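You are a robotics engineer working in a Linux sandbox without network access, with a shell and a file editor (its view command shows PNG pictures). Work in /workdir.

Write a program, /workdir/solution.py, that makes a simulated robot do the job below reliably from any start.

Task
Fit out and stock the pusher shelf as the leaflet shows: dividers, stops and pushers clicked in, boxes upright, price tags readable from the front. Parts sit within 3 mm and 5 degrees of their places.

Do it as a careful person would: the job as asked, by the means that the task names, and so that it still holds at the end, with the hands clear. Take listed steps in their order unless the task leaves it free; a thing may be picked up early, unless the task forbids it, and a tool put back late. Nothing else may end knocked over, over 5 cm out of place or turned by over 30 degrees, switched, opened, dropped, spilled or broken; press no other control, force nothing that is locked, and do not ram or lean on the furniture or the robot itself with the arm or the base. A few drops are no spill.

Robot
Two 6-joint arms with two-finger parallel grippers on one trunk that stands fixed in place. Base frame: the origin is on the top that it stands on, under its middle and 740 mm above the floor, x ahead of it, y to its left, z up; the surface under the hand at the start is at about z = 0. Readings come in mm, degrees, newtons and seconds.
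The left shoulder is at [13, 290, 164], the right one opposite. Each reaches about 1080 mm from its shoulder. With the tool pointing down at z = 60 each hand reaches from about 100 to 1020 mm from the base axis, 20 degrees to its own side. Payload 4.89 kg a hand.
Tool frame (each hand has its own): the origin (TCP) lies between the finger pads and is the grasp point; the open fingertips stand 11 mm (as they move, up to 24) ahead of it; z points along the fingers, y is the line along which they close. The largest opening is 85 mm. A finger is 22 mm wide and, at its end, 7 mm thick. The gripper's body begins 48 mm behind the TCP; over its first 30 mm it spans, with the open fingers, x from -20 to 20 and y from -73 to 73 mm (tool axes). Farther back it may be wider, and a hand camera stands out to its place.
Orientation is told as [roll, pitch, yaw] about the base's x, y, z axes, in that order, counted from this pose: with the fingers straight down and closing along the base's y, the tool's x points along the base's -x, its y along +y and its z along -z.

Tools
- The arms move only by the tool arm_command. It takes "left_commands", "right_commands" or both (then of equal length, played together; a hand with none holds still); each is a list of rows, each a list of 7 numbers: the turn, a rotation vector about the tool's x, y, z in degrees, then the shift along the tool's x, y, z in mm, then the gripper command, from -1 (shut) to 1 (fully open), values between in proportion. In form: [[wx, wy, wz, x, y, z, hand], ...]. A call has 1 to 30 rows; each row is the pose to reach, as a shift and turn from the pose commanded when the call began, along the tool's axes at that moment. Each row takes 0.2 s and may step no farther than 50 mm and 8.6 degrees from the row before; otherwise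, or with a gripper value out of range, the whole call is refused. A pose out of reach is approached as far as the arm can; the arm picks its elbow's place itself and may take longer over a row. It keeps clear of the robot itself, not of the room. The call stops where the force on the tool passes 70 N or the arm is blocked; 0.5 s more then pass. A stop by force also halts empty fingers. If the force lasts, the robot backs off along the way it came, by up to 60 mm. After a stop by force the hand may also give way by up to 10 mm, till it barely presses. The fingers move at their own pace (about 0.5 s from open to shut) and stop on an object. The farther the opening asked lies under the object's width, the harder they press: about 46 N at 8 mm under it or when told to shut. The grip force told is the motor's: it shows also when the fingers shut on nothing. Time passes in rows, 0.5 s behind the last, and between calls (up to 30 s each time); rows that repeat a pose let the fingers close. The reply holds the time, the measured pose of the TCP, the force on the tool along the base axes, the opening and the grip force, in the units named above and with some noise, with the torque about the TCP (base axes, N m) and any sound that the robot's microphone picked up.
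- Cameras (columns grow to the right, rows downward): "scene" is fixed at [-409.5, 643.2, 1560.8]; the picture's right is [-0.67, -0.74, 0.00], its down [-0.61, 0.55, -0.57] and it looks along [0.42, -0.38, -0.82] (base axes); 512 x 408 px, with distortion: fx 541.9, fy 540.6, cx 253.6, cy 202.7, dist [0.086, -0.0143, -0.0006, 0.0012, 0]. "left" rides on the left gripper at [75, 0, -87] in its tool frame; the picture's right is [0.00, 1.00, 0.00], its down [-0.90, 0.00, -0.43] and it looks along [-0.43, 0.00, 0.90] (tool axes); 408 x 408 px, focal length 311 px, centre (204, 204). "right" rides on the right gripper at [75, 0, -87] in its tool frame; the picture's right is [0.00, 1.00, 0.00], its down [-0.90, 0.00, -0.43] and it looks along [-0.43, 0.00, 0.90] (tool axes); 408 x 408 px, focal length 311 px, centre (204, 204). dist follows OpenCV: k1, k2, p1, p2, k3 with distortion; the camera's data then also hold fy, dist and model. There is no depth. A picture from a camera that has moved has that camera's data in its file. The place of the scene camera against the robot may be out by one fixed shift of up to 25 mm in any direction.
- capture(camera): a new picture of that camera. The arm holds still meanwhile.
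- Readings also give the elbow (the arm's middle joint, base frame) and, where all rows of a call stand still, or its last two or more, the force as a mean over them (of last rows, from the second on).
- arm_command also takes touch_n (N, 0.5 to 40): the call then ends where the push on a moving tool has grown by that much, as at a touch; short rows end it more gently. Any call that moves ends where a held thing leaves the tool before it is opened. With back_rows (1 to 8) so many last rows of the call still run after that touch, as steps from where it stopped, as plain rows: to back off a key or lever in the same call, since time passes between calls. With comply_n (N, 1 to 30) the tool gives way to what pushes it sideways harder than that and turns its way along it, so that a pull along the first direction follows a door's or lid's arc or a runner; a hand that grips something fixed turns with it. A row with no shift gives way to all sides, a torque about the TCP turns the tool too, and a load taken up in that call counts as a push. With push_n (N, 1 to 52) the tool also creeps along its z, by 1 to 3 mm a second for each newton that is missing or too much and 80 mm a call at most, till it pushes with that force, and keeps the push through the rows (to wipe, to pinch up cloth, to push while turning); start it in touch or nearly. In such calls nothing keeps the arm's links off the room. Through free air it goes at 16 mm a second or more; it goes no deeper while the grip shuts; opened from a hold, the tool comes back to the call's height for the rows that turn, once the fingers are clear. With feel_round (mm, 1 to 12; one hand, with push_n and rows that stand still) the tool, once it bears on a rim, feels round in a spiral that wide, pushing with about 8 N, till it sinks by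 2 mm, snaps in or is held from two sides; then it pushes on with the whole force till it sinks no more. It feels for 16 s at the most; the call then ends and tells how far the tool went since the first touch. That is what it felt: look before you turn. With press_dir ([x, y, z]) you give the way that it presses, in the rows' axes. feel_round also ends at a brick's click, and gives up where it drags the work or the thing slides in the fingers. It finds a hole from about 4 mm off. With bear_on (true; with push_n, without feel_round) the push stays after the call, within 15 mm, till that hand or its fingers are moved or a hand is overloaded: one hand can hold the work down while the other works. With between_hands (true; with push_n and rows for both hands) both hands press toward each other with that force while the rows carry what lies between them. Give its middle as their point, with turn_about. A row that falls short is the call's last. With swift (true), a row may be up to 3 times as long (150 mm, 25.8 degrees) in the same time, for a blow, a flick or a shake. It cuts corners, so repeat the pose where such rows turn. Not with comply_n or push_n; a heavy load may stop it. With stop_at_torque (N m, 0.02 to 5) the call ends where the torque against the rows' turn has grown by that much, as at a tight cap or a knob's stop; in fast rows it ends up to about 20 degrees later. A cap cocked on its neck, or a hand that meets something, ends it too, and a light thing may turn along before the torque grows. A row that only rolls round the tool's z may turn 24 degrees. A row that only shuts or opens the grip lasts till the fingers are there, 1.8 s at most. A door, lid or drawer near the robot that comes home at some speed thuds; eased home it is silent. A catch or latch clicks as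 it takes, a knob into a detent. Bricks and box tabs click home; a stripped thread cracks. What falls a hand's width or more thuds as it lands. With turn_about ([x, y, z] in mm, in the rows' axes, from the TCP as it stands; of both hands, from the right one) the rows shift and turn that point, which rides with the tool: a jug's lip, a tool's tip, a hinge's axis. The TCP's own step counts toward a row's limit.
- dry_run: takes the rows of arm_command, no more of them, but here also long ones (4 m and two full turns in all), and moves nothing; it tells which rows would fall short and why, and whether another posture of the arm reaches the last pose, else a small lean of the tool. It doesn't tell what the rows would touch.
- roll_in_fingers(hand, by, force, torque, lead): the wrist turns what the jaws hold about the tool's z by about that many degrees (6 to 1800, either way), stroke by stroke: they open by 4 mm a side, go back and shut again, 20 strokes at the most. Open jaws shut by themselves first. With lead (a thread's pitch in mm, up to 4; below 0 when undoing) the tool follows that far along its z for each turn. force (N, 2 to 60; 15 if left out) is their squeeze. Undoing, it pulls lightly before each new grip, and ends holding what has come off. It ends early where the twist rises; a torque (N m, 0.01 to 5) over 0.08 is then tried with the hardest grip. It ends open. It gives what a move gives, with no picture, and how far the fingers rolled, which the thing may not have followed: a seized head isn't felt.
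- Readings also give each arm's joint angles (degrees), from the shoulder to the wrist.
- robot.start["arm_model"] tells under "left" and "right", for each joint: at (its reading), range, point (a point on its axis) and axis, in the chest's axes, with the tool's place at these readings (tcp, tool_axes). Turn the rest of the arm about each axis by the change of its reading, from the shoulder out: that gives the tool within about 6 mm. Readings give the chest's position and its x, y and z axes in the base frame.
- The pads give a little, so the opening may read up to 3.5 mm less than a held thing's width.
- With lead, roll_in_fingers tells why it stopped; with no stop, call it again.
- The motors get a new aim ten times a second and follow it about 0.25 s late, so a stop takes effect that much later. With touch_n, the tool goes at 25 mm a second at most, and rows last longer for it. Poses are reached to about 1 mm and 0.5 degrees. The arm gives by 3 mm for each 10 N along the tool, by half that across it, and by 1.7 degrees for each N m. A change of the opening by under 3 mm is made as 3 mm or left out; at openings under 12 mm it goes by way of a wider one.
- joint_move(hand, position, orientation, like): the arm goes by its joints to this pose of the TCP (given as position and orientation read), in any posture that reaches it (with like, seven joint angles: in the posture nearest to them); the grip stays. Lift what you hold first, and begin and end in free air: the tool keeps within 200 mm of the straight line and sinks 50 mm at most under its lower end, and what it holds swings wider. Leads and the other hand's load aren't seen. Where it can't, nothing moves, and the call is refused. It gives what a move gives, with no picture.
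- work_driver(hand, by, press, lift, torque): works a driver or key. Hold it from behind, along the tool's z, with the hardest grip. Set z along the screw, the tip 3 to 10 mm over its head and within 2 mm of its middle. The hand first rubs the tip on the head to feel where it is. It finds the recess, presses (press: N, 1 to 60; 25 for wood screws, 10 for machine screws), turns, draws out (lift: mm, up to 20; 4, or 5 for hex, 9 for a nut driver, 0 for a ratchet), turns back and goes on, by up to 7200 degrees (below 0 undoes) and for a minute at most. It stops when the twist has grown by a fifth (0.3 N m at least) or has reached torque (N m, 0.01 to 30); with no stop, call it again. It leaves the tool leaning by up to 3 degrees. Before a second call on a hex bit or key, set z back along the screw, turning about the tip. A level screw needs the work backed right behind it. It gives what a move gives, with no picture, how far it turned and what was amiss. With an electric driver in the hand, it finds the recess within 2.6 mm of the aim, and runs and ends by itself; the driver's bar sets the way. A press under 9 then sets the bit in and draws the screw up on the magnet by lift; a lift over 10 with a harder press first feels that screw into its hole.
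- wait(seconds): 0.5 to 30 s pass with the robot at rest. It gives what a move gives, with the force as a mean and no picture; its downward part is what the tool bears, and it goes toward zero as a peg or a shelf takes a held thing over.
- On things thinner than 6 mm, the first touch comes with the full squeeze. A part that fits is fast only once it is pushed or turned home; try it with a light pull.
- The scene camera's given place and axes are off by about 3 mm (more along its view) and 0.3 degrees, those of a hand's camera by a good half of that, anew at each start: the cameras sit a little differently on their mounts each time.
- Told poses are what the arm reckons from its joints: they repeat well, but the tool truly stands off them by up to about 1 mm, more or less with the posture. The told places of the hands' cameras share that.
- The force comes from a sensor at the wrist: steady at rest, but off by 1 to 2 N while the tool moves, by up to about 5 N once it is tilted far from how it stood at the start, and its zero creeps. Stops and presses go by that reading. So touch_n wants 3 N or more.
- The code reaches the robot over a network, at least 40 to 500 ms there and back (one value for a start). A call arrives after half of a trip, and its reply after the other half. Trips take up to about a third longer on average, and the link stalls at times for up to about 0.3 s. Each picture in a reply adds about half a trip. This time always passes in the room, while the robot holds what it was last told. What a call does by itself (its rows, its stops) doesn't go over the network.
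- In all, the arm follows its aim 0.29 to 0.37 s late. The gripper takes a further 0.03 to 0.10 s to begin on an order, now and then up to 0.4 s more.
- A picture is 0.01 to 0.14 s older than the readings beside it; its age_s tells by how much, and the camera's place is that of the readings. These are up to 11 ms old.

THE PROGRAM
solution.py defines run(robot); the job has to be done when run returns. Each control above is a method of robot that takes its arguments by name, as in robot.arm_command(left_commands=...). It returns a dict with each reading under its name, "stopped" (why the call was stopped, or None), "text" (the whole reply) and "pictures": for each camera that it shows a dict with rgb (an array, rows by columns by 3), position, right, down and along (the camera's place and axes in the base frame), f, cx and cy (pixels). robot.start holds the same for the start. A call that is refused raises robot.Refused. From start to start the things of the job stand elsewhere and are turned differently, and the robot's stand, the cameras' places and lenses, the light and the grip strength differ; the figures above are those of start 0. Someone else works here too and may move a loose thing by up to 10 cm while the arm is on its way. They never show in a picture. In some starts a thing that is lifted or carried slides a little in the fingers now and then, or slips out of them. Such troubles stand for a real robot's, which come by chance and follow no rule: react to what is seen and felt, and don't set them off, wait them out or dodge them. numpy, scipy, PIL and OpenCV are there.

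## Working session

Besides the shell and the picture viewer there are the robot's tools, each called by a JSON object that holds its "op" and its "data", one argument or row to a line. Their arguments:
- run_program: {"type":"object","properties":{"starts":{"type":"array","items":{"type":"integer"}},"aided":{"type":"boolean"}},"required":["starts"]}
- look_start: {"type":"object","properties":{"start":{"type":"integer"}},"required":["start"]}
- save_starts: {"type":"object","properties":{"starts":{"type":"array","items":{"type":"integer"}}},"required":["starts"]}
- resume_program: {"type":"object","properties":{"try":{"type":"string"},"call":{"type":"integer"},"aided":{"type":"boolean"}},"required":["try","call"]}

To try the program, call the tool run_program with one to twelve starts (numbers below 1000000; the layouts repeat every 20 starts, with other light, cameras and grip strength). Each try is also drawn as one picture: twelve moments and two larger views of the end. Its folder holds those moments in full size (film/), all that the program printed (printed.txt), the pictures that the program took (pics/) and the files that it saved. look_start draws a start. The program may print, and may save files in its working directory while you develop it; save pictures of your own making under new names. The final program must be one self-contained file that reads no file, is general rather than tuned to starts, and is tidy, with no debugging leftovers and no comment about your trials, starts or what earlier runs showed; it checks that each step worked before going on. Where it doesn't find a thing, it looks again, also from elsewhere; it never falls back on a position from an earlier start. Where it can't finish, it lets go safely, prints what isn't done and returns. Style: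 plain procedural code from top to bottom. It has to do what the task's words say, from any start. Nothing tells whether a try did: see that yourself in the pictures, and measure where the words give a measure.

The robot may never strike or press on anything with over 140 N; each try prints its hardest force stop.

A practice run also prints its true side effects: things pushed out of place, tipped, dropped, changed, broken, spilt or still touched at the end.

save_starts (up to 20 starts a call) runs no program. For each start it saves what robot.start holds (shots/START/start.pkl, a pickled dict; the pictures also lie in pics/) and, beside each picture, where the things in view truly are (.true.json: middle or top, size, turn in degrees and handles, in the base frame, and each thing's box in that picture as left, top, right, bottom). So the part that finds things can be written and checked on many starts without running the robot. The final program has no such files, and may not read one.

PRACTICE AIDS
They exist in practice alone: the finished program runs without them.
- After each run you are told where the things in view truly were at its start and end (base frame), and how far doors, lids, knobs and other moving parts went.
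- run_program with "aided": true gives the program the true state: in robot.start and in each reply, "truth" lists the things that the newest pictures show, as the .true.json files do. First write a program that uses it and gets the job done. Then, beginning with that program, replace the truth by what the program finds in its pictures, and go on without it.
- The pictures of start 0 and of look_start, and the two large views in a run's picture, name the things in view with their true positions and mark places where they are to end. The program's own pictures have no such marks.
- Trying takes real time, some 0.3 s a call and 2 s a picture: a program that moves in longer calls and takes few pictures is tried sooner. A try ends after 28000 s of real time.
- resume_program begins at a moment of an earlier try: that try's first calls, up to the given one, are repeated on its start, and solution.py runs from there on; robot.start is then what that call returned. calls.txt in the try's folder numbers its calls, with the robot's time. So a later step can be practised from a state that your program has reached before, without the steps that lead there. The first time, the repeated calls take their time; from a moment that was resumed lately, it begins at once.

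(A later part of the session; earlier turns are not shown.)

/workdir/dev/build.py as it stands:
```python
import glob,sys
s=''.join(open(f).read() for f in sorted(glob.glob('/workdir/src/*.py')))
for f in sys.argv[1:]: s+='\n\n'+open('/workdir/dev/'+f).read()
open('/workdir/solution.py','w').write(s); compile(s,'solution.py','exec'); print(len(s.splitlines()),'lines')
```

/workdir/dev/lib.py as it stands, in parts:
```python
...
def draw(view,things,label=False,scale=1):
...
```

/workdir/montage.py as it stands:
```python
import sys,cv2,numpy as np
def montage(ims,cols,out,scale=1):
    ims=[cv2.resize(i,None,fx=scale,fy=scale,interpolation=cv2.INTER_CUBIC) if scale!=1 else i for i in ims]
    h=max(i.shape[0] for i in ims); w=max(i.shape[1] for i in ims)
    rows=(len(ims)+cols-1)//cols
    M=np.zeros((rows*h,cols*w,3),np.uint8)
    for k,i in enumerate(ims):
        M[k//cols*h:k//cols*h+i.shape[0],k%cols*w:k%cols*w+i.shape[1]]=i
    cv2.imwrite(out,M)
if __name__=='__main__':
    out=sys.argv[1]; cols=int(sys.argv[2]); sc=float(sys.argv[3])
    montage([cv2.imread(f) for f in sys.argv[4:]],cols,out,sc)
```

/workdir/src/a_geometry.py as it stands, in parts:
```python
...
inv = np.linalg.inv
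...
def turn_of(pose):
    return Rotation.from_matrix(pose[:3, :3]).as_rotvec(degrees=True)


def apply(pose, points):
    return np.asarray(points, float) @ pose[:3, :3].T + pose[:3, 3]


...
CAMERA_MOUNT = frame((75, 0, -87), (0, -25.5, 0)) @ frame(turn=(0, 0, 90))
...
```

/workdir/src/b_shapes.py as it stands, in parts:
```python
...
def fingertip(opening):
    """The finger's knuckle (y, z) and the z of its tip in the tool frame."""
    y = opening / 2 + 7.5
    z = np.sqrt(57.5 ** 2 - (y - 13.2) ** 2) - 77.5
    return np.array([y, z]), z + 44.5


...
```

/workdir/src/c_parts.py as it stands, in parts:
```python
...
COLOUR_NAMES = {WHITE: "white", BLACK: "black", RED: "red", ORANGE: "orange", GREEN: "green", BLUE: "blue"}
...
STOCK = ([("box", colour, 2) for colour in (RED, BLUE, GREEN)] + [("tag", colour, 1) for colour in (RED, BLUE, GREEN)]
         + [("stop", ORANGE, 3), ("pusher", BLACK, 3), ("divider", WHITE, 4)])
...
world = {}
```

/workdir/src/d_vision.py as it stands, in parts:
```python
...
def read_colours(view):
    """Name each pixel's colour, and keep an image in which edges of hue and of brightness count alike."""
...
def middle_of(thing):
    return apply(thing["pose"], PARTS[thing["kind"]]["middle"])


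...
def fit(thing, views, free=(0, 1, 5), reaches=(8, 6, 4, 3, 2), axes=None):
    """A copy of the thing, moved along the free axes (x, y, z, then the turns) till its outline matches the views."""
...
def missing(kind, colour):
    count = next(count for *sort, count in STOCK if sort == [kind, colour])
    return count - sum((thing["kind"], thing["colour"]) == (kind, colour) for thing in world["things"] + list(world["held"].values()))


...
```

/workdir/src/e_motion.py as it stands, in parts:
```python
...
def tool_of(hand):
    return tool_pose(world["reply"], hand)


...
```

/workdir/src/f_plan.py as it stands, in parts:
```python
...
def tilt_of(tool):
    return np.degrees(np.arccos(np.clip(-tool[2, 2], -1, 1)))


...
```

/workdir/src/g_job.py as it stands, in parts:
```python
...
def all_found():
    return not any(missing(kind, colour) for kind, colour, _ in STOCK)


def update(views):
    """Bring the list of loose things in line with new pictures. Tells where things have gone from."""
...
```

```bash
cd /workdir && cat > dev/x_log.py <<'E'
import pickle,time,traceback
_T0=time.time(); _N=[0]
def _desc(t):
    m=middle_of(t); P=t['pose']
    return f"{COLOUR_NAMES[t['colour']]} {t['kind']} ({m[0]:.1f},{m[1]:.1f},{m[2]:.1f}) yaw {np.degrees(np.arctan2(P[1,0],P[0,0])) if abs(P[2,0])<.7 else np.degrees(np.arctan2(-P[0,1],P[1,1])):.1f} tilt {np.degrees(np.arccos(np.clip(P[2,2],-1,1))):.0f} n{t.get('matched')} s{t.get('support',0):.2f}"
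def _log(*a): print(f"[{world['reply']['clock']:.0f}s c{_CALLS[0]}]",*a,flush=True)
_CALLS=[0]
def _save(name,*extra):
    _N[0]+=1
    slim=lambda e:{k:v for k,v in e.items() if k not in('shades','label')} if isinstance(e,dict) else [slim(x) for x in e] if isinstance(e,list) else e
    pickle.dump(({k:v for k,v in world.items() if k not in('robot','fixtures')},*[slim(e) for e in extra]),open(f'{_N[0]:03d}_{name}.pkl','wb'))
    return _N[0]
class _Rob:
    def __init__(s,r): s.r=r; s.start=r.start; s.Refused=r.Refused; s.f=open('moves.txt','w')
    def __getattr__(s,n):
        def call(**k):
            r=getattr(s.r,n)(**k); _CALLS[0]+=1
            if n=='arm_command':
                h='left' if 'left_commands' in k else 'right'
                print(_CALLS[0],r['clock'],h,len(k[h+'_commands']),np.round(k[h+'_commands'][-1],2).tolist(),{a:b for a,b in k.items() if 'commands' not in a},'->',r[h+'_position'],r[h+'_orientation'],'F',r[h+'_contact_force'],'T',r[h+'_wrist_torque'],'o',r[h+'_opening'],r[h+'_finger_force'],r.get('heard'),(r['stopped'] or '')[:200],file=s.f,flush=True)
                if r.get('heard'): print('      heard',r['heard'])
                if r['stopped'] and 'changed by as much' not in r['stopped']: print('      stopped:',r['stopped'][:160])
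            else: print(_CALLS[0],n,r['text'][:200].replace('\n',' ') if n=='dry_run' else '',file=s.f,flush=True)
            return r
        return call
def _wrap(name,before=None,after=None):
    f=globals().get(name)
    if f is None: return
    def g(*a,**k):
        c=before(*a,**k) if before else None
        r=f(*a,**k)
        if after: after(r,*a,**k)
        return r
    globals()[name]=g
def _plan(p):
    g=p['grasp']; return f"{p['hand']} {_desc(p['thing'])} w{g['width']} open{p['opening']} tilt {tilt_of(p['thing']['pose']@g['grip']):.0f}->{tilt_of(p['goal']@g['grip']):.0f} tip{apply(g['grip'],(0,0,fingertip(g['width'])[1])).round(1)} way{len(p['way'])} cost {p['cost']:.1f}"
def _rel(a,b):
    d=inv(a)@b; return f"{d[:3,3].round(1)} {turn_of(d).round(1)}"
_last=[None]
_wrap('look',after=lambda r,h:_last.__setitem__(0,r))
_wrap('survey',after=lambda r:(_log('survey',len(world['things']),world['lanes'],world['shelf']['left'][:3,3].round(1),world['shelf']['right'][:3,3].round(1)),_save('survey')))
_wrap('fill',before=lambda k,c,p:_log('FILL',k,COLOUR_NAMES[c],p,f'real {time.time()-_T0:.0f}'))
_wrap('take',before=lambda p:_log('  take',_plan(p)),after=lambda r,p:_log('  take ->',r,world['reply'][p['hand']+'_opening'],world['reply'][p['hand']+'_finger_force']))
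_wrap('track',after=lambda r,t,v:_log('    track',r,_desc(t),*([] if r else [_save('track',t,v)])))
_wrap('find_lost',before=lambda *a,**k:all_found() or _log('    find_lost',[(k,c) for k,c,_ in STOCK if missing(k,c)]))
_wrap('check_grip',after=lambda r,h:_log('    grip',_rel(inv(world['held'][h]['grip']),inv(tool_of(h))@r['pose']),r['matched'],round(r['support'],2),_save('grip',h,_last[0])))
_wrap('lower',after=lambda r,h,g,w:_log('    lower',round(r,1),world['reply'][h+'_contact_force']))
_wrap('click_in',after=lambda r,h,g:_log('    click',r,_rel(g,tool_of(h)@inv(world['held'][h]['grip'])),world['reply'][h+'_contact_force']))
_wrap('confirm',after=lambda r,h,t:(lambda s:_log('    confirm',r,_rel(t['pose'],s['pose']),s['matched'],round(s['support'],2),_save('confirm',h,_last[0],t)))(fit(t,[_last[0]],reaches=(6,4,3,2))))
_wrap('put_on_table',before=lambda h,g=None:_log('  put_on_table',None if g is None else g[:3,3].round()))
_wrap('hand_over',after=lambda r,*a:_log('  hand_over',r))
_run=run
def run(robot):
    try: _run(_Rob(robot))
    except Exception: traceback.print_exc(); print(traceback.format_exc()); _save('crash')
    _log('END',f'real {time.time()-_T0:.0f} cpu {time.process_time():.0f}')
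E
python3 dev/build.py x_log.py
```

```text
1526 lines
```

{"op": "run_program", "data": {
  "starts": [1,2]
}}

```text
start 1: the program ran to its end; ended at 312 s after 193 calls; force stops 0; side effects: none; picture: runs/011_start1/film.png
truly, at the start (base frame, mm): mini zip bag box middle [298.0, -329.0, 45.0], turned -168.0 degrees; mini zip bag box middle [439.0, -241.0, 45.0], turned -78.0 degrees; red price tag middle [209.0, -407.0, 8.0], turned 143.0 degrees; ice cube bag box middle [308.0, -461.0, 45.0], turned -95.0 degrees; ice cube bag box middle [425.0, -337.0, 45.0], turned -60.0 degrees; blue price tag middle [122.0, -208.0, 8.0], turned -145.0 degrees; bag clip box middle [317.0, -253.0, 45.0], turned -106.0 degrees; bag clip box middle [373.0, -243.0, 45.0], turned -87.0 degrees; green price tag middle [204.0, -329.0, 8.0], turned -154.0 degrees; shelf divider middle [128.0, 135.0, 27.0], turned 3.0 degrees; shelf divider middle [227.0, 182.0, 27.0], turned -13.0 degrees; shelf divider middle [293.0, 195.0, 27.0], turned -8.0 degrees; shelf divider middle [400.0, 186.0, 27.0], turned 31.0 degrees; front stop middle [290.0, 442.0, 18.0], turned 4.0 degrees; lane pusher middle [122.0, 294.0, 18.0], turned 159.0 degrees; front stop middle [355.0, 294.0, 18.0], turned 25.0 degrees
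truly, at the end (base frame, mm): mini zip bag box middle [298.0, -329.0, 45.0], turned -168.0 degrees; mini zip bag box middle [439.0, -241.0, 45.0], turned -78.0 degrees; red price tag middle [209.0, -407.0, 8.0], turned 143.0 degrees; ice cube bag box middle [308.0, -461.0, 45.0], turned -95.0 degrees; ice cube bag box middle [425.0, -337.0, 45.0], turned -60.0 degrees; blue price tag middle [122.0, -208.0, 8.0], turned -145.0 degrees; bag clip box middle [317.0, -253.0, 45.0], turned -106.0 degrees; bag clip box middle [373.0, -243.0, 45.0], turned -87.0 degrees; shelf divider middle [349.0, 60.0, 49.0], turned 90.0 degrees; shelf divider middle [349.0, -12.0, 49.0], turned -90.0 degrees; shelf divider middle [349.0, -156.0, 49.0], turned -90.0 degrees; shelf divider middle [349.0, -84.0, 49.0], turned 90.0 degrees; front stop middle [290.0, 442.0, 18.0], turned 4.0 degrees; lane pusher middle [122.0, 294.0, 18.0], turned 159.0 degrees; front stop middle [355.0, 294.0, 18.0], turned 25.0 degrees; lane pusher middle [242.0, 343.0, 33.0], turned -79.0 degrees
divider (225.9,181.5,27.0) yaw -103.2 tilt 0 n613 s0.76 w3 open15 tilt 0->0 tip[ 0.  0. 24.] way1 cost 1.8
[180s c121]     track True white divider (226.6,181.7,27.0) yaw -103.1 tilt 0 n130 s0.98
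[182s c123]     track True white divider (226.8,182.0,27.0) yaw -103.1 tilt 0 n265 s0.95
[192s c129]   take -> True 2.9 51.6
[192s c130]     grip [-0.1 -0.3 -1.6] [-0.1  0.5 -0. ] 58 1.0 8
[196s c133]     grip [-9.2  0.  16.7] [ 0.1  9.7 -0.1] 6 0.1 9
[200s c136]     lower 3.6 [2.6, 0.2, -1.7]
[218s c137]     click False [-1.  -0.2  1. ] [ 0.5 -1.  -0. ] [-1.8, -7.4, 6.2]
[220s c138]   put_on_table None
[227s c143]     lower -0.2 [0.6, -0.1, -0.2]
[233s c147]   take left white divider (280.0,190.0,27.0) yaw -150.0 tilt 0 nNone s0.00 w3 open15 tilt 0->0 tip[ 0.  0. 24.] way1 cost 1.8
[233s c148]     track True white divider (279.6,189.1,27.0) yaw -149.9 tilt 0 n131 s0.98
[235s c150]     track True white divider (279.6,189.1,27.0) yaw -150.0 tilt 0 n266 s0.95
[245s c156]   take -> True 2.9 51.5
[245s c157]     grip [-0.7 -0.2 -1.8] [-0.   0.7 -0. ] 58 0.98 10
[248s c160]     grip [-1.6  0.2 25.5] [ 0.1  2.4 -0. ] 9 0.19 11
[253s c163]     lower 1.0 [1.4, -0.1, -0.6]
      heard snap
      stopped: stopped in row 10 (left hand): it sank and bears again, or is held from two sides; the commanded pose is now the measured one
[261s c164]     click True [-0.5 -0.1 -0.2] [-0.1  0.4 -0. ] [0.9, -0.1, 2.3]
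[265s c168]     confirm True [ 0.  -0.2  0. ] [0.  0.  0.1] 33 0.25 12
[265s c168] FILL divider white (26, 108.0, -6.0) real 528
[270s c170]   take left white divider (126.7,134.9,27.0) yaw -86.5 tilt 0 n496 s0.74 w3 open15 tilt 0->0 tip[ 0.  0. 24.] way1 cost 1.8
[270s c171]     track True white divider (127.1,135.0,27.0) yaw -86.5 tilt 0 n137 s1.00
[272s c173]     track True white divider (127.4,135.1,27.0) yaw -86.5 tilt 0 n279 s0.98
[282s c179]   take -> True 2.9 51.3
[282s c180]     grip [-0.2 -0.9 -1.5] [-0.1  0.5  0. ] 56 1.0 13
[286s c183]     grip [-1.8 -0.1 38.7] [-0.1 -1.1  0. ] 16 0.34 14
[291s c186]     lower 4.0 [1.2, 0.3, -0.9]
      heard snap
      stopped: stopped in row 10 (left hand): it sank and bears again, or is held from two sides; the commanded pose is now the measured one
[300s c187]     click True [0.7 0.1 0.1] [ 0.1  0.  -0. ] [0.3, 0.7, 2.0]
[304s c191]     confirm True [0.7 0.1 0. ] [ 0.   0.  -0.1] 15 0.11 15
[304s c191] FILL tag red (-91, 72.0, -6.0) real 614
Not done: no red tag could be brought to its place
[312s c193] END real 626 cpu 33

start 2: the program ran to its end; ended at 348 s after 256 calls; force stops 0; side effects: none; picture: runs/011_start2/film.png
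truly, at the start (base frame, mm): mini zip bag box middle [296.0, -250.0, 45.0], turned -84.0 degrees; mini zip bag box middle [476.0, -129.0, 45.0], turned -72.0 degrees; red price tag middle [324.0, -392.0, 8.0], turned -66.0 degrees; ice cube bag box middle [166.0, -296.0, 45.0], turned -78.0 degrees; ice cube bag box middle [480.0, -256.0, 45.0], turned -119.0 degrees; blue price tag middle [245.0, -154.0, 8.0], turned 52.0 degrees; bag clip box middle [308.0, -146.0, 45.0], turned -84.0 degrees; bag clip box middle [402.0, -150.0, 45.0], turned -140.0 degrees; green price tag middle [221.0, -226.0, 8.0], turned -84.0 degrees; shelf divider middle [130.0, 252.0, 27.0], turned -13.0 degrees; shelf divider middle [276.0, 295.0, 27.0], turned 10.0 degrees; shelf divider middle [337.0, 319.0, 27.0], turned -9.0 degrees; shelf divider middle [404.0, 277.0, 27.0], turned 7.0 degrees; front stop middle [442.0, 475.0, 18.0], turned 7.0 degrees; lane pusher middle [434.0, 396.0, 33.0], turned -92.0 degrees; leaflet middle [630.0, 35.0, 133.0], turned -92.0 degrees
truly, at the end (base frame, mm): mini zip bag box middle [296.0, -250.0, 45.0], turned -84.0 degrees; mini zip bag box middle [476.0, -129.0, 45.0], turned -72.0 degrees; red price tag middle [324.0, -392.0, 8.0], turned -66.0 degrees; ice cube bag box middle [235.0, -339.0, 45.0], turned -74.0 degrees; ice cube bag box middle [480.0, -256.0, 45.0], turned -119.0 degrees; blue price tag middle [245.0, -154.0, 8.0], turned 52.0 degrees; bag clip box middle [308.0, -146.0, 45.0], turned -84.0 degrees; bag clip box middle [402.0, -150.0, 45.0], turned -140.0 degrees; green price tag middle [221.0, -226.0, 8.0], turned -84.0 degrees; shelf divider middle [349.0, 160.0, 49.0], turned -90.0 degrees; shelf divider middle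 [349.0, 88.0, 49.0], turned -90.0 degrees; shelf divider middle [349.0, 16.0, 49.0], turned -90.0 degrees; shelf divider middle [349.0, -56.0, 49.0], turned -90.0 degrees; lane pusher middle [211.0, 435.0, 33.0], turned -105.0 degrees; front stop middle [330.0, 503.0, 18.0], turned 1.0 degrees; lane pusher middle [277.0, 415.0, 33.0], turned -89.0 degrees
en15 tilt 0->0 tip[ 0.  0. 24.] way1 cost 1.8
[253s c171]     track True white divider (340.5,310.1,27.0) yaw 60.0 tilt 0 n133 s1.00
[255s c173]     track True white divider (340.4,309.9,27.0) yaw 60.0 tilt 0 n278 s0.99
[265s c179]   take -> True 2.8 32.5
[265s c180]     grip [-0.2 -0.  -2. ] [ 0.   0.6 -0. ] 51 0.93 10
[269s c183]     grip [-3.1 -0.6 16.2] [-0.   7.4 -0. ] 0 0.0 11
[274s c186]     lower 3.8 [-0.3, 0.1, 0.8]
      heard snap
      stopped: stopped in row 10 (left hand): it sank and bears again, or is held from two sides; the commanded pose is now the measured one
[282s c187]     click True [-0.3 -0.1  0. ] [-0.1 -0.2 -0.2] [-0.6, -0.5, 2.4]
[287s c191]     confirm True [ 6.4 -0.4  0. ] [ 0.  0. -0.] 67 0.48 12
[287s c191] FILL divider white (26, 108.0, -6.0) real 589
[293s c193]   take left white divider (129.3,252.4,27.0) yaw -103.1 tilt 0 n422 s0.85 w3 open15 tilt 15->15 tip[-2.6  0.  34.3] way1 cost 2.4
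[293s c194]     track True white divider (129.8,252.6,27.0) yaw -103.1 tilt 0 n140 s1.00
[295s c196]     track True white divider (129.8,252.5,27.0) yaw -103.1 tilt 0 n283 s1.00
[305s c202]   take -> True 2.8 32.6
[305s c203]     grip [ 0.3 -0.1  0.8] [-0.   0.1 -0.1] 60 0.98 13
[309s c206]     grip [ 8.7  0.5 36.4] [-0.   3.6 -0. ] 15 0.32 14
[314s c209]     lower 3.1 [-0.4, 1.4, -0.1]
      heard snap
      stopped: stopped in row 10 (left hand): it sank and bears again, or is held from two sides; the commanded pose is now the measured one
[322s c210]     click True [-1.1 -0.2 -0.4] [ 0.1  1.4 -0.1] [0.6, 0.4, 1.5]
[327s c214]     confirm True [-4.2  0.8 -0. ] [0.  0.  3.3] 3 0.02 15
[327s c214] FILL tag red (-91, 72.0, -6.0) real 672
Not done: the left arm finds no way back to its side
Traceback (most recent call last):
  File "solution.py", line 1524, in run
    try: _run(_Rob(robot))
         ~~~~^^^^^^^^^^^^^
  File "solution.py", line 1468, in run
    park(hand)
    ~~~~^^^^^^
  File "solution.py", line 922, in park
    raise Stuck(f"the {hand} arm finds no way back to its side")
<run_path>.Stuck: the left arm finds no way back to its side
Traceback (most recent call last):
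  File "solution.py", line 1524, in run
    try: _run(_Rob(robot))
         ~~~~^^^^^^^^^^^^^
  File "solution.py", line 1468, in run
    park(hand)
    ~~~~^^^^^^
  File "solution.py", line 922, in park
    raise Stuck(f"the {hand} arm finds no way back to its side")
<run_path>.Stuck: the left arm finds no way back to its side

[347s c256] END real 722 cpu 42
```

```bash
cd /workdir && cat runs/011_start1/printed.txt | head -40; cat runs/011_start2/printed.txt | head -60; tail -12 runs/011_start1/moves.txt | cut -c1-420; tail -50 runs/011_start2/moves.txt | cut -c1-320; ls runs/011_start1 runs/011_start1/pics | head -60
```

```text
[83s c72] survey 19 [4, 7, 6] [322.  -48.1  28. ] [323.6 -48.9  28. ]
[83s c72] FILL divider white (26, -108.0, -6.0) real 153
[102s c74]   take left white divider (292.0,194.5,27.0) yaw -98.3 tilt 0 n641 s0.83 w3 open15 tilt 0->0 tip[ 0.  0. 24.] way1 cost 1.8
[102s c75]     track True white divider (292.3,194.8,27.0) yaw -98.3 tilt 0 n131 s0.98
[104s c77]     track True white divider (292.5,194.7,27.0) yaw -98.4 tilt 0 n266 s0.96
[114s c83]   take -> True 2.9 51.3
[114s c84]     grip [-0.1 -0.6 -2.3] [-0.1  0.6 -0.1] 59 0.98 2
[118s c87]     grip [-1.3 -0.1 25.8] [ 0.   2.5 -0. ] 24 0.5 3
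[122s c90]     lower 3.6 [2.7, 0.0, -1.8]
      heard snap
      stopped: stopped in row 10 (left hand): it sank and bears again, or is held from two sides; the commanded pose is now the measured one
[132s c91]     click True [-1.1 -0.1  0.3] [-0.3 -0.1 -0.1] [1.0, 0.8, 0.9]
[136s c95]     confirm True [ 0.  -0.2  0. ] [ 0.   0.  -0.1] 48 0.36 4
[136s c95] FILL divider white (26, -36.0, -6.0) real 250
[142s c97]   take left white divider (399.3,185.7,27.0) yaw -59.3 tilt 0 n496 s0.82 w3 open15 tilt 0->0 tip[ 0.  0. 24.] way1 cost 1.8
[142s c98]     track True white divider (398.7,186.1,27.0) yaw -59.4 tilt 0 n139 s0.99
[144s c100]     track True white divider (399.0,186.0,27.0) yaw -59.3 tilt 0 n279 s0.98
[154s c106]   take -> True 2.9 51.2
[154s c107]     grip [ 0.1 -0.6 -0.6] [-0.1  0.4 -0. ] 56 1.0 5
[158s c110]     grip [-3.  -0.3 17.6] [-0.1  6.3  0. ] 0 0.0 6
[162s c113]     lower 3.8 [-0.2, 0.6, -0.6]
      heard snap
      stopped: stopped in row 10 (left hand): it sank and bears again, or is held from two sides; the commanded pose is now the measured one
[171s c114]     click True [-0.2  0.2  0. ] [ 0.6 -0.1  0.2] [0.6, 1.0, 0.8]
[175s c118]     confirm True [6.8 0.1 0. ] [0.  0.  0.2] 69 0.49 7
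[175s c118] FILL divider white (26, 36.0, -6.0) real 333
[180s c120]   take left white divider (225.9,181.5,27.0) yaw -103.2 tilt 0 n613 s0.76 w3 open15 tilt 0->0 tip[ 0.  0. 24.] way1 cost 1.8
[180s c121]     track True white divider (226.6,181.7,27.0) yaw -103.1 tilt 0 n130 s0.98
[182s c123]     track True white divider (226.8,182.0,27.0) yaw -103.1 tilt 0 n265 s0.95
[192s c129]   take -> True 2.9 51.6
[192s c130]     grip [-0.1 -0.3 -1.6] [-0.1  0.5 -0. ] 58 1.0 8
[196s c133]     grip [-9.2  0.  16.7] [ 0.1  9.7 -0.1] 6 0.1 9
[200s c136]     lower 3.6 [2.6, 0.2, -1.7]
[218s c137]     click False [-1.  -0.2  1. ] [ 0.5 -1.  -0. ] [-1.8, -7.4, 6.2]
[220s c138]   put_on_table None
[227s c143]     lower -0.2 [0.6, -0.1, -0.2]
[233s c147]   take left white divider (280.0,190.0,27.0) yaw -150.0 tilt 0 nNone s0.00 w3 open15 tilt 0->0 tip[ 0.  0. 24.] way1 cost 1.8
[233s c148]     track True white divider (279.6,189.1,27.0) yaw -149.9 tilt 0 n131 s0.98
[235s c150]     track True white divider (279.6,189.1,27.0) yaw -150.0 tilt 0 n266 s0.95
[245s c156]   take -> True 2.9 51.5
[92s c72] survey 19 [4, 7, 6] [322.8  52.   28. ] [323.7  51.4  28. ]
[92s c72] FILL divider white (26, -108.0, -6.0) real 176
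[111s c74]   take left white divider (403.5,277.2,27.0) yaw 97.3 tilt 0 n386 s0.84 w3 open15 tilt 0->0 tip[ 0.  0. 24.] way1 cost 1.8
[111s c75]     track True white divider (403.6,276.7,27.0) yaw 97.1 tilt 0 n133 s1.00
[114s c77]     track True white divider (403.6,276.6,27.0) yaw 97.2 tilt 0 n275 s0.99
[124s c83]   take -> True 2.8 32.6
[124s c84]     grip [-0.3  0.6 -2. ] [ 0.   0.7 -0. ] 54 0.98 2
[124s c87]   put_on_table None
[135s c95]     lower -0.0 [0.4, -0.2, 1.0]
[142s c99]   take left white divider (440.0,280.0,27.0) yaw 30.0 tilt 0 nNone s0.00 w3 open15 tilt 0->0 tip[ 0.  0. 24.] way1 cost 1.8
[142s c100]     track True white divider (440.2,279.9,27.0) yaw 29.8 tilt 0 n133 s1.00
[144s c102]     track True white divider (440.3,280.0,27.0) yaw 29.8 tilt 0 n277 s1.00
[154s c108]   take -> True 2.8 32.4
[154s c109]     grip [-0.2 -0.1 -0.9] [ 0.1  0.6 -0. ] 56 0.98 3
[158s c112]     grip [-0.2 -0.4 24.9] [ 0.1 -1.8 -0.1] 20 0.38 4
[163s c115]     lower 3.5 [-2.2, -0.1, -0.4]
      heard snap
      stopped: stopped in row 10 (left hand): it sank and bears again, or is held from two sides; the commanded pose is now the measured one
[172s c116]     click True [-0.3  0.3 -0.3] [ 0.1 -1.1 -0.2] [-0.7, -0.4, 1.8]
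[176s c120]     confirm True [6.6 0.  0. ] [ 0.   0.  -0.3] 66 0.47 5
[176s c120] FILL divider white (26, -36.0, -6.0) real 354
[181s c122]   take left white divider (336.2,318.7,27.0) yaw 81.3 tilt 0 n429 s0.98 w3 open15 tilt 0->0 tip[ 0.  0. 24.] way1 cost 1.8
[181s c123]     track True white divider (336.4,318.5,27.0) yaw 81.4 tilt 0 n133 s1.00
[184s c125]     track True white divider (336.5,318.3,27.0) yaw 81.4 tilt 0 n279 s1.00
[194s c131]   take -> True 2.8 32.2
[194s c132]     grip [ 0.4  0.3 -2. ] [ 0.   0.3 -0.1] 53 0.93 6
[198s c135]     grip [-3.1 -0.3 19.1] [0.  7.9 0. ] 1 0.02 7
[203s c138]     lower 3.1 [-1.0, 0.1, 0.1]
      heard snap
      stopped: stopped in row 10 (left hand): it sank and bears again, or is held from two sides; the commanded pose is now the measured one
[212s c139]     click True [-0.6  0.2 -0.5] [ 0.1 -0.4  0.1] [-1.4, -0.1, 1.8]
[218s c143]     confirm True [6.9 0.8 0. ] [ 0.   0.  -0.7] 19 0.12 8
[218s c143] FILL divider white (26, 36.0, -6.0) real 444
[223s c145]   take left white divider (275.8,294.5,27.0) yaw 99.7 tilt 0 n699 s0.91 w3 open15 tilt 8->8 tip[ 2.6  0.  24.2] way1 cost 1.9
[223s c146]     track True white divider (276.0,294.2,27.0) yaw 99.7 tilt 0 n138 s0.99
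[225s c148]     track True white divider (276.0,294.1,27.0) yaw 99.7 tilt 0 n286 s0.98
[236s c154]   take -> True 2.8 33.2
[236s c155]     grip [-0.  -0.1 -2. ] [-0.1 -0.3 -0. ] 58 0.92 9
[236s c158]   put_on_table None
[247s c166]     lower 0.1 [-0.4, 0.0, 2.0]
[253s c170]   take left white divider (340.0,310.0,27.0) yaw 60.0 tilt 0 nNone s0.00 w3 open15 tilt 0->0 tip[ 0.  0. 24.] way1 cost 1.8
[253s c171]     track True white divider (340.5,310.1,27.0) yaw 60.0 tilt 0 n133 s1.00
[255s c173]     track True white divider (340.4,309.9,27.0) yaw 60.0 tilt 0 n278 s0.99
[265s c179]   take -> True 2.8 32.5
[265s c180]     grip [-0.2 -0.  -2. ] [ 0.   0.6 -0. ] 51 0.93 10
[269s c183]     grip [-3.1 -0.6 16.2] [-0.   7.4 -0. ] 0 0.0 11
[274s c186]     lower 3.8 [-0.3, 0.1, 0.8]
      heard snap
      stopped: stopped in row 10 (left hand): it sank and bears again, or is held from two sides; the commanded pose is now the measured one
[282s c187]     click True [-0.3 -0.1  0. ] [-0.1 -0.2 -0.2] [-0.6, -0.5, 2.4]
[287s c191]     confirm True [ 6.4 -0.4  0. ] [ 0.  0. -0.] 67 0.48 12
[287s c191] FILL divider white (26, 108.0, -6.0) real 589
[293s c193]   take left white divider (129.3,252.4,27.0) yaw -103.1 tilt 0 n422 s0.85 w3 open15 tilt 15->15 tip[-2.6  0.  34.3] way1 cost 2.4
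[293s c194]     track True white divider (129.8,252.6,27.0) yaw -103.1 tilt 0 n140 s1.00
[295s c196]     track True white divider (129.8,252.5,27.0) yaw -103.1 tilt 0 n283 s1.00
[305s c202]   take -> True 2.8 32.6
[305s c203]     grip [ 0.3 -0.1  0.8] [-0.   0.1 -0.1] 60 0.98 13
[309s c206]     grip [ 8.7  0.5 36.4] [-0.   3.6 -0. ] 15 0.32 14
[314s c209]     lower 3.1 [-0.4, 1.4, -0.1]
      heard snap
182 286.0 left 15 [0.08, 0.16, -86.45, -89.06, 215.75, -0.16, -1.0] {} -> [348.0, 59.3, 188.5] [-0.3, 0.1, -0.1] F [0.6, 0.0, -1.0] T [0.0, 0.08, 0.02] o 2.9 51.5 None 
183 capture 
184 287.8 left 3 [-0.15, -0.0, -0.06, -0.07, 0.58, 101.82, -1.0] {} -> [347.6, 59.8, 87.7] [0.1, 0.0, -0.1] F [0.9, 0.3, -1.0] T [-0.02, 0.13, 0.01] o 2.9 51.3 None 
185 289.0 left 1 [0.05, 0.05, -0.06, -0.1, 0.06, 7.41, -1.0] {'touch_n': 4} -> [347.4, 59.5, 79.8] [0.1, 0.0, -0.1] F [0.6, 0.1, -0.6] T [-0.02, 0.11, 0.0] o 2.9 51.0 None 
186 290.7 left 5 [0.05, 0.05, -0.06, -0.2, 0.2, 10.46, -1.0] {'touch_n': 4} -> [347.9, 59.8, 74.9] [0.1, 0.0, -0.1] F [1.2, 0.3, -0.9] T [-0.04, 0.09, -0.01] o 2.9 51.7 None stopped in row 5 (left hand): the force on the tool changed by as much as was asked; the commanded pose now lies on the row's line, as far along as the tool got
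187 299.9 left 10 [0.0, 0.0, -0.0, 0.0, 0.0, 0.0, -1.0] {'push_n': 50, 'feel_round': 4, 'press_dir': [1.2246470514864542e-16, -0.0017453283658983088, 0.9999984769132877]} -> [348.5, 59.9, 71.0] [0.1, 0.1, 0.0] F [0.3, 0.7, 2.0] T [-0.06, 0.09, 0.0] o 2.9 51.3 snap stopped in row 10 (left hand): it sank and bears again, or is held from two sides; the commanded pose is now the measured one
188 301.1 left 1 [-0.0, 0.0, 0.0, 0.0, 0.0, 0.0, -0.69] {} -> [348.5, 59.9, 71.0] [0.1, 0.1, 0.0] F [0.2, 0.6, 0.5] T [-0.08, 0.03, 0.0] o 12.7 0.0 None 
189 302.8 left 4 [0.1, -0.0, -0.02, 0.21, 0.21, -117.9, -0.69] {} -> [348.2, 60.3, 188.4] [0.0, 0.1, 0.0] F [0.7, -0.6, -0.3] T [0.08, 0.12, -0.01] o 12.7 0.1 None 
190 304.4 left 1 [-0.0, 0.0, 0.0, 0.0, 0.0, -0.0, 1.0] {} -> [348.3, 60.2, 188.2] [0.1, 0.1, 0.0] F [0.8, -0.2, -0.6] T [0.03, 0.13, 0.0] o 84.8 0.0 None 
191 capture 
192 dry_run every row is in reach
193 311.9 left 18 [0.05, -0.1, 0.01, 18.53, 579.98, -151.04, 1.0] {} -> [330.4, 640.3, 339.8] [0.0, 0.1, 0.0] F [-0.2, -0.6, -0.5] T [0.09, -0.03, 0.01] o 84.8 0.1 None 
207 311.2 left 3 [-0.03, -0.05, 0.1, -26.6, 0.11, 98.64, -1.0] {} -> [344.8, 160.5, 96.3] [0.0, 15.1, -179.7] F [-0.1, 0.6, 0.8] T [-0.08, 0.02, -0.02] o 2.8 32.2 None 
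208 312.4 left 1 [-0.03, -0.05, 0.1, -1.8, 0.21, 6.98, -1.0] {'touch_n': 4} -> [345.0, 159.8, 88.8] [0.0, 15.1, 179.8] F [-0.1, 1.0, 0.8] T [-0.14, 0.04, -0.06] o 2.8 32.9 None 
209 314.1 left 5 [0.04, -0.05, -0.14, -2.74, -0.14, 10.09, -1.0] {'touch_n': 4} -> [344.9, 159.9, 83.0] [0.0, 15.1, 179.8] F [-0.4, 1.4, -0.1] T [-0.15, -0.05, -0.03] o 2.8 32.1 None stopped in row 5 (left hand): the force on the tool changed by as much as was asked; the commanded pose now lies on the row's line, as fa
210 322.4 left 10 [0.0, 0.0, -0.0, -0.0, 0.0, 0.0, -1.0] {'push_n': 50, 'feel_round': 4, 'press_dir': [-0.26050450864264824, -0.0, 0.9654726308792251]} -> [344.6, 160.4, 79.4] [0.1, 16.4, 180.0] F [0.6, 0.4, 1.5] T [-0.11, -0.41, -0.06] o 2.8 33.0 snap stopped in row 10 (left hand): it sank and bears again, or is held 
211 323.8 left 1 [-0.0, -0.0, 0.0, 0.0, 0.0, 0.0, -0.69] {} -> [344.8, 160.4, 79.5] [0.2, 15.9, -180.0] F [-0.7, 0.9, 0.6] T [-0.12, -0.08, -0.05] o 12.9 0.0 None 
212 325.5 left 4 [0.17, -1.15, -0.08, 33.04, 0.3, -113.75, -0.69] {} -> [345.2, 160.0, 197.6] [-0.3, 14.5, 179.8] F [-0.6, 1.3, 0.8] T [-0.15, -0.05, -0.07] o 12.9 0.0 None 
213 327.0 left 1 [-0.0, -0.0, -0.0, 0.0, 0.0, 0.0, 1.0] {} -> [345.3, 159.9, 197.6] [-0.4, 14.5, 179.8] F [-0.6, 1.2, 0.7] T [-0.14, -0.06, -0.06] o 85.1 0.0 None 
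214 capture 
215 dry_run left hand would fall short: row 6 (row 6: joint 6 at its end (1 is at the shoulder); short by 62.0 mm and 244.0 degrees; another posture of the arm reaches the last pose)
216 dry_run left hand would fall short: row 6 (row 6: joint 6 at its end (1 is at the shoulder); short by 58.0 mm and 240.0 degrees; another posture of the arm reaches the last pose)
217 dry_run left hand would fall short: row 6 (row 6: joint 6 at its end (1 is at the shoulder); short by 63.0 mm and 238.0 degrees; another posture of the arm reaches the last pose)
218 331.0 left 1 [0.0, 0.0, -0.0, 0.0, 0.0, -0.0, 1.0] {} -> [345.3, 159.9, 197.6] [-0.4, 14.5, 179.8] F [-0.7, 1.1, 0.6] T [-0.13, -0.07, -0.06] o 85.1 0.0 None 
219 dry_run left hand would fall short: row 9 (row 9: joint 6 at its end (1 is at the shoulder); short by 16.0 mm and 190.0 degrees; another posture of the arm reaches the last pose)
220 dry_run left hand would fall short: row 9 (row 9: joint 6 at its end (1 is at the shoulder); short by 24.0 mm and 189.0 degrees; another posture of the arm reaches the last pose)
221 dry_run left hand would fall short: row 9 (row 9: joint 6 at its end (1 is at the shoulder); short by 16.0 mm and 190.0 degrees; another posture of the arm reaches the last pose)
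222 dry_run left hand would fall short: row 6 (row 6: joint 6 at its end (1 is at the shoulder); short by 62.0 mm and 244.0 degrees; another posture of the arm reaches the last pose)
223 dry_run left hand would fall short: row 6 (row 6: joint 6 at its end (1 is at the shoulder); short by 57.0 mm and 241.0 degrees; another posture of the arm reaches the last pose)
224 dry_run left hand would fall short: row 6 (row 6: joint 6 at its end (1 is at the shoulder); short by 63.0 mm and 239.0 degrees; another posture of the arm reaches the last pose)
225 334.1 left 1 [-0.0, -0.0, 0.0, 0.0, 0.0, 0.0, 1.0] {} -> [345.3, 159.9, 197.6] [-0.4, 14.5, 179.8] F [-0.6, 1.3, 0.5] T [-0.16, -0.06, -0.06] o 85.1 0.0 None 
226 dry_run left hand would fall short: row 9 (row 9: joint 6 at its end (1 is at the shoulder); short by 16.0 mm and 190.0 degrees; another posture of the arm reaches the last pose)
227 dry_run left hand would fall short: row 9 (row 9: joint 6 at its end (1 is at the shoulder); short by 24.0 mm and 189.0 degrees; another posture of the arm reaches the last pose)
228 dry_run left hand would fall short: row 9 (row 9: joint 6 at its end (1 is at the shoulder); short by 16.0 mm and 190.0 degrees; another posture of the arm reaches the last pose)
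229 dry_run left hand would fall short: row 6 (row 6: joint 6 at its end (1 is at the shoulder); short by 62.0 mm and 244.0 degrees; another posture of the arm reaches the last pose)
230 dry_run left hand would fall short: row 6 (row 6: joint 6 at its end (1 is at the shoulder); short by 57.0 mm and 241.0 degrees; another posture of the arm reaches the last pose)
231 dry_run left hand would fall short: row 6 (row 6: joint 6 at its end (1 is at the shoulder); short by 63.0 mm and 239.0 degrees; another posture of the arm reaches the last pose)
232 337.2 left 1 [0.0, 0.0, 0.0, 0.0, 0.0, 0.0, 1.0] {} -> [345.3, 159.9, 197.6] [-0.4, 14.5, 179.8] F [-0.5, 1.1, 0.6] T [-0.12, -0.04, -0.06] o 85.1 0.1 None 
233 dry_run left hand would fall short: row 9 (row 9: joint 6 at its end (1 is at the shoulder); short by 15.0 mm and 191.0 degrees; another posture of the arm reaches the last pose)
234 dry_run left hand would fall short: row 9 (row 9: joint 6 at its end (1 is at the shoulder); short by 24.0 mm and 189.0 degrees; another posture of the arm reaches the last pose)
235 dry_run left hand would fall short: row 9 (row 9: joint 6 at its end (1 is at the shoulder); short by 16.0 mm and 190.0 degrees; another posture of the arm reaches the last pose)
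236 dry_run left hand would fall short: row 6 (row 6: joint 6 at its end (1 is at the shoulder); short by 62.0 mm and 244.0 degrees; another posture of the arm reaches the last pose)
237 dry_run left hand would fall short: row 6 (row 6: joint 6 at its end (1 is at the shoulder); short by 57.0 mm and 241.0 degrees; another posture of the arm reaches the last pose)
238 dry_run left hand would fall short: row 6 (row 6: joint 6 at its end (1 is at the shoulder); short by 64.0 mm and 239.0 degrees; another posture of the arm reaches the last pose)
239 340.6 left 1 [0.0, 0.0, 0.0, 0.0, 0.0, 0.0, 1.0] {} -> [345.3, 159.9, 197.6] [-0.4, 14.5, 179.8] F [-0.6, 1.1, 0.5] T [-0.12, -0.06, -0.06] o 85.1 0.1 None 
240 dry_run left hand would fall short: row 9 (row 9: joint 6 at its end (1 is at the shoulder); short by 15.0 mm and 191.0 degrees; another posture of the arm reaches the last pose)
241 dry_run left hand would fall short: row 9 (row 9: joint 6 at its end (1 is at the shoulder); short by 24.0 mm and 189.0 degrees; another posture of the arm reaches the last pose)
242 dry_run left hand would fall short: row 9 (row 9: joint 6 at its end (1 is at the shoulder); short by 16.0 mm and 190.0 degrees; another posture of the arm reaches the last pose)
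243 dry_run left hand would fall short: row 6 (row 6: joint 6 at its end (1 is at the shoulder); short by 62.0 mm and 244.0 degrees; another posture of the arm reaches the last pose)
244 dry_run left hand would fall short: row 6 (row 6: joint 6 at its end (1 is at the shoulder); short by 57.0 mm and 241.0 degrees; another posture of the arm reaches the last pose)
245 dry_run left hand would fall short: row 6 (row 6: joint 6 at its end (1 is at the shoulder); short by 64.0 mm and 239.0 degrees; another posture of the arm reaches the last pose)
246 343.7 left 1 [-0.0, -0.0, -0.0, 0.0, 0.0, 0.0, 1.0] {} -> [345.3, 159.9, 197.6] [-0.4, 14.5, 179.8] F [-0.8, 1.4, 0.5] T [-0.16, -0.09, -0.07] o 85.1 0.1 None 
247 dry_run left hand would fall short: row 9 (row 9: joint 6 at its end (1 is at the shoulder); short by 16.0 mm and 190.0 degrees; another posture of the arm reaches the last pose)
248 dry_run left hand would fall short: row 9 (row 9: joint 6 at its end (1 is at the shoulder); short by 24.0 mm and 189.0 degrees; another posture of the arm reaches the last pose)
249 dry_run left hand would fall short: row 9 (row 9: joint 6 at its end (1 is at the shoulder); short by 16.0 mm and 190.0 degrees; another posture of the arm reaches the last pose)
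250 dry_run left hand would fall short: row 6 (row 6: joint 6 at its end (1 is at the shoulder); short by 62.0 mm and 244.0 degrees; another posture of the arm reaches the last pose)
251 dry_run left hand would fall short: row 6 (row 6: joint 6 at its end (1 is at the shoulder); short by 57.0 mm and 241.0 degrees; another posture of the arm reaches the last pose)
252 dry_run left hand would fall short: row 6 (row 6: joint 6 at its end (1 is at the shoulder); short by 64.0 mm and 239.0 degrees; another posture of the arm reaches the last pose)
253 346.8 left 1 [-0.0, -0.0, 0.0, 0.0, 0.0, 0.0, 1.0] {} -> [345.3, 159.9, 197.6] [-0.4, 14.5, 179.8] F [-0.7, 1.1, 0.8] T [-0.13, -0.07, -0.06] o 85.1 0.1 None 
254 dry_run left hand would fall short: row 9 (row 9: joint 6 at its end (1 is at the shoulder); short by 15.0 mm and 191.0 degrees; another posture of the arm reaches the last pose)
255 dry_run left hand would fall short: row 9 (row 9: joint 6 at its end (1 is at the shoulder); short by 24.0 mm and 189.0 degrees; another posture of the arm reaches the last pose)
256 dry_run left hand would fall short: row 9 (row 9: joint 6 at its end (1 is at the shoulder); short by 16.0 mm and 190.0 degrees; another posture of the arm reaches the last pose)
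runs/011_start1:
001_survey.pkl
002_grip.pkl
003_grip.pkl
004_confirm.pkl
005_grip.pkl
006_grip.pkl
007_confirm.pkl
008_grip.pkl
009_grip.pkl
010_grip.pkl
011_grip.pkl
012_confirm.pkl
013_grip.pkl
014_grip.pkl
015_confirm.pkl
calls.txt
film
film.png
moves.txt
pics
printed.txt
solution.py

runs/011_start1/pics:
000_left.json
000_left.png
000_right.json
000_right.png
000_scene.json
000_scene.png
008_left.json
008_left.png
011_left.json
011_left.png
014_left.json
014_left.png
018_left.json
018_left.png
021_left.json
021_left.png
025_left.json
025_left.png
031_right.json
031_right.png
035_right.json
035_right.png
038_right.json
038_right.png
041_right.json
041_right.png
045_right.json
045_right.png
048_right.json
048_right.png
052_right.json
052_right.png
056_right.json
056_right.png
059_right.json
```

View /workdir/runs/011_start2/film.png

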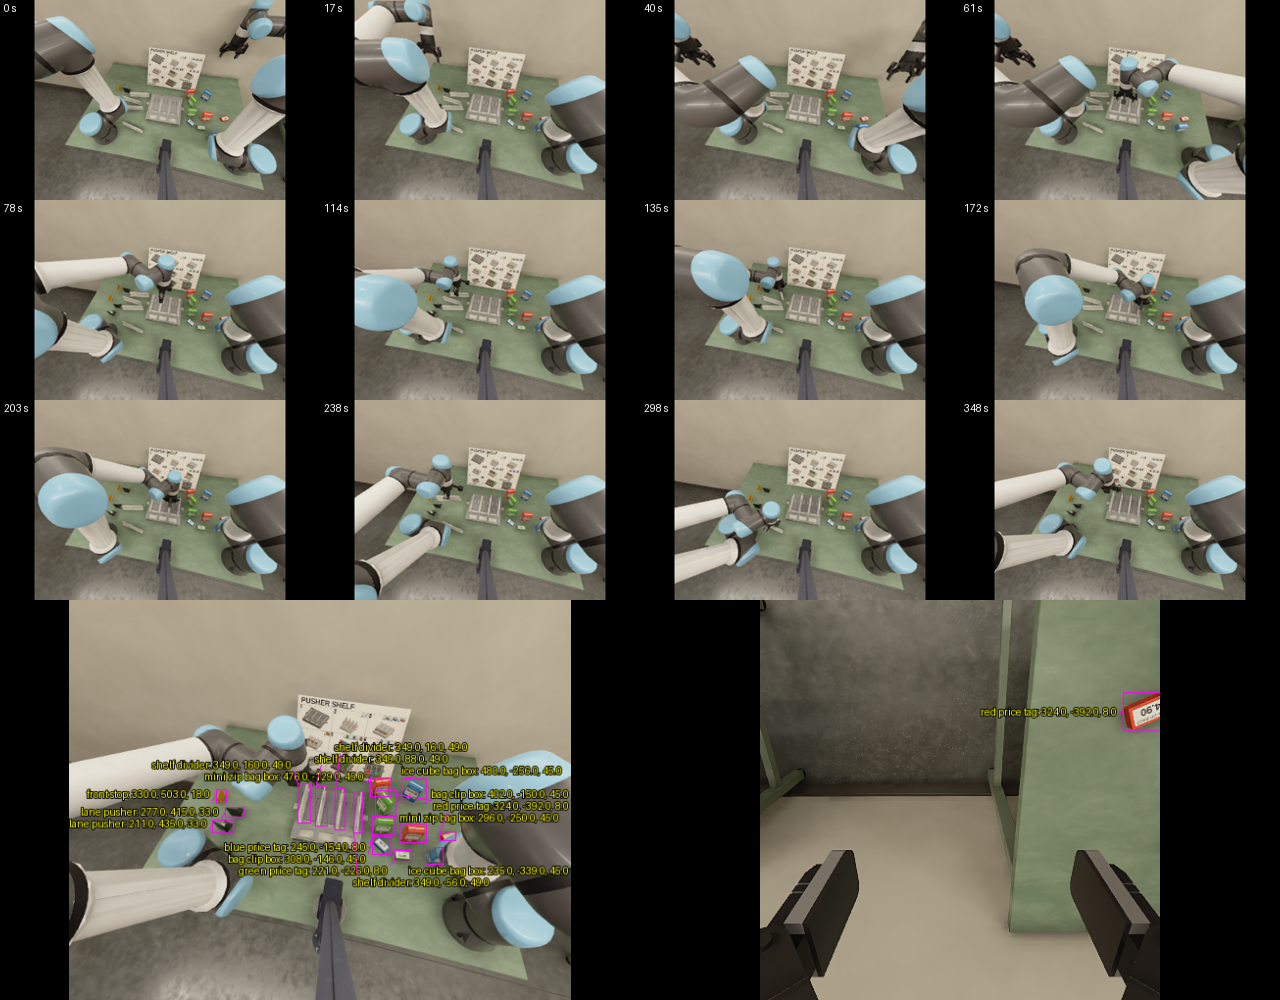

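```bash
cd /workdir && grep -E "^13[67] " runs/011_start1/moves.txt | cut -c1-700; cat > dev/sh.py <<'E'
exec(open('/workdir/dev/lib.py').read())
def load(f):
    W,*e=pickle.load(open(f,'rb')); world.clear(); world.update(W)
    for x in e:
        for v in (x if isinstance(x,list) else [x]):
            if isinstance(v,dict) and 'rgb' in v: read_colours(v)
    return e
def things_of(e):
    h,v=e[:2]
    if len(e)>2: return [e[2]]
    return [{**world['held'][h],'pose':v['told']@inv(CAMERA_MOUNT)@inv(world['held'][h]['grip'])}]
if __name__=='__main__' and sys.argv[0].endswith('sh.py'):
    ims=[];ls=[]
    for n in sys.argv[2:]:
        d=sys.argv[1]
        if ':' in n: d,n=n.split(':')
        e=load(glob.glob(f'/workdir/runs/{d}/{int(n):03d}_*.pkl')[0])
        if isinstance(e[0],dict): v,T=e[1][-1],world['things']+[e[0]]
        else: v,T=e[1],things_of(e)
        ims.append(draw(v,[])); ls.append(draw(v,T,True))
    n=min(len(ims),4); out=[]
    for k in range(0,len(ims),n): out+=ims[k:k+n]+[ims[0]*0]*(n-len(ims[k:k+n]))+ls[k:k+n]+[ims[0]*0]*(n-len(ims[k:k+n]))
    montage(out,n,'/workdir/view/a.png')
E
python3 dev/sh.py 011_start1 5 6 7 14
```

```text
136 200.4 left 5 [0.1, -0.0, 0.09, 0.02, -0.13, 10.36, -1.0] {'touch_n': 4} -> [348.8, -12.4, 74.4] [0.0, -0.1, -179.9] F [2.6, 0.2, -1.7] T [0.08, 0.05, -0.08] o 2.9 51.2 None stopped in row 5 (left hand): the force on the tool changed by as much as was asked; the commanded pose now lies on the row's line, as far along as the tool got
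137 218.1 left 10 [-0.0, 0.0, -0.0, 0.0, 0.0, 0.0, -1.0] {'push_n': 50, 'feel_round': 4, 'press_dir': [0.0017453283658984313, -0.0, 0.9999984769132877]} -> [350.1, -11.4, 71.8] [0.5, -1.3, 180.0] F [-1.8, -7.4, 6.2] T [-0.33, 0.11, -0.03] o 2.9 51.9 None 
```

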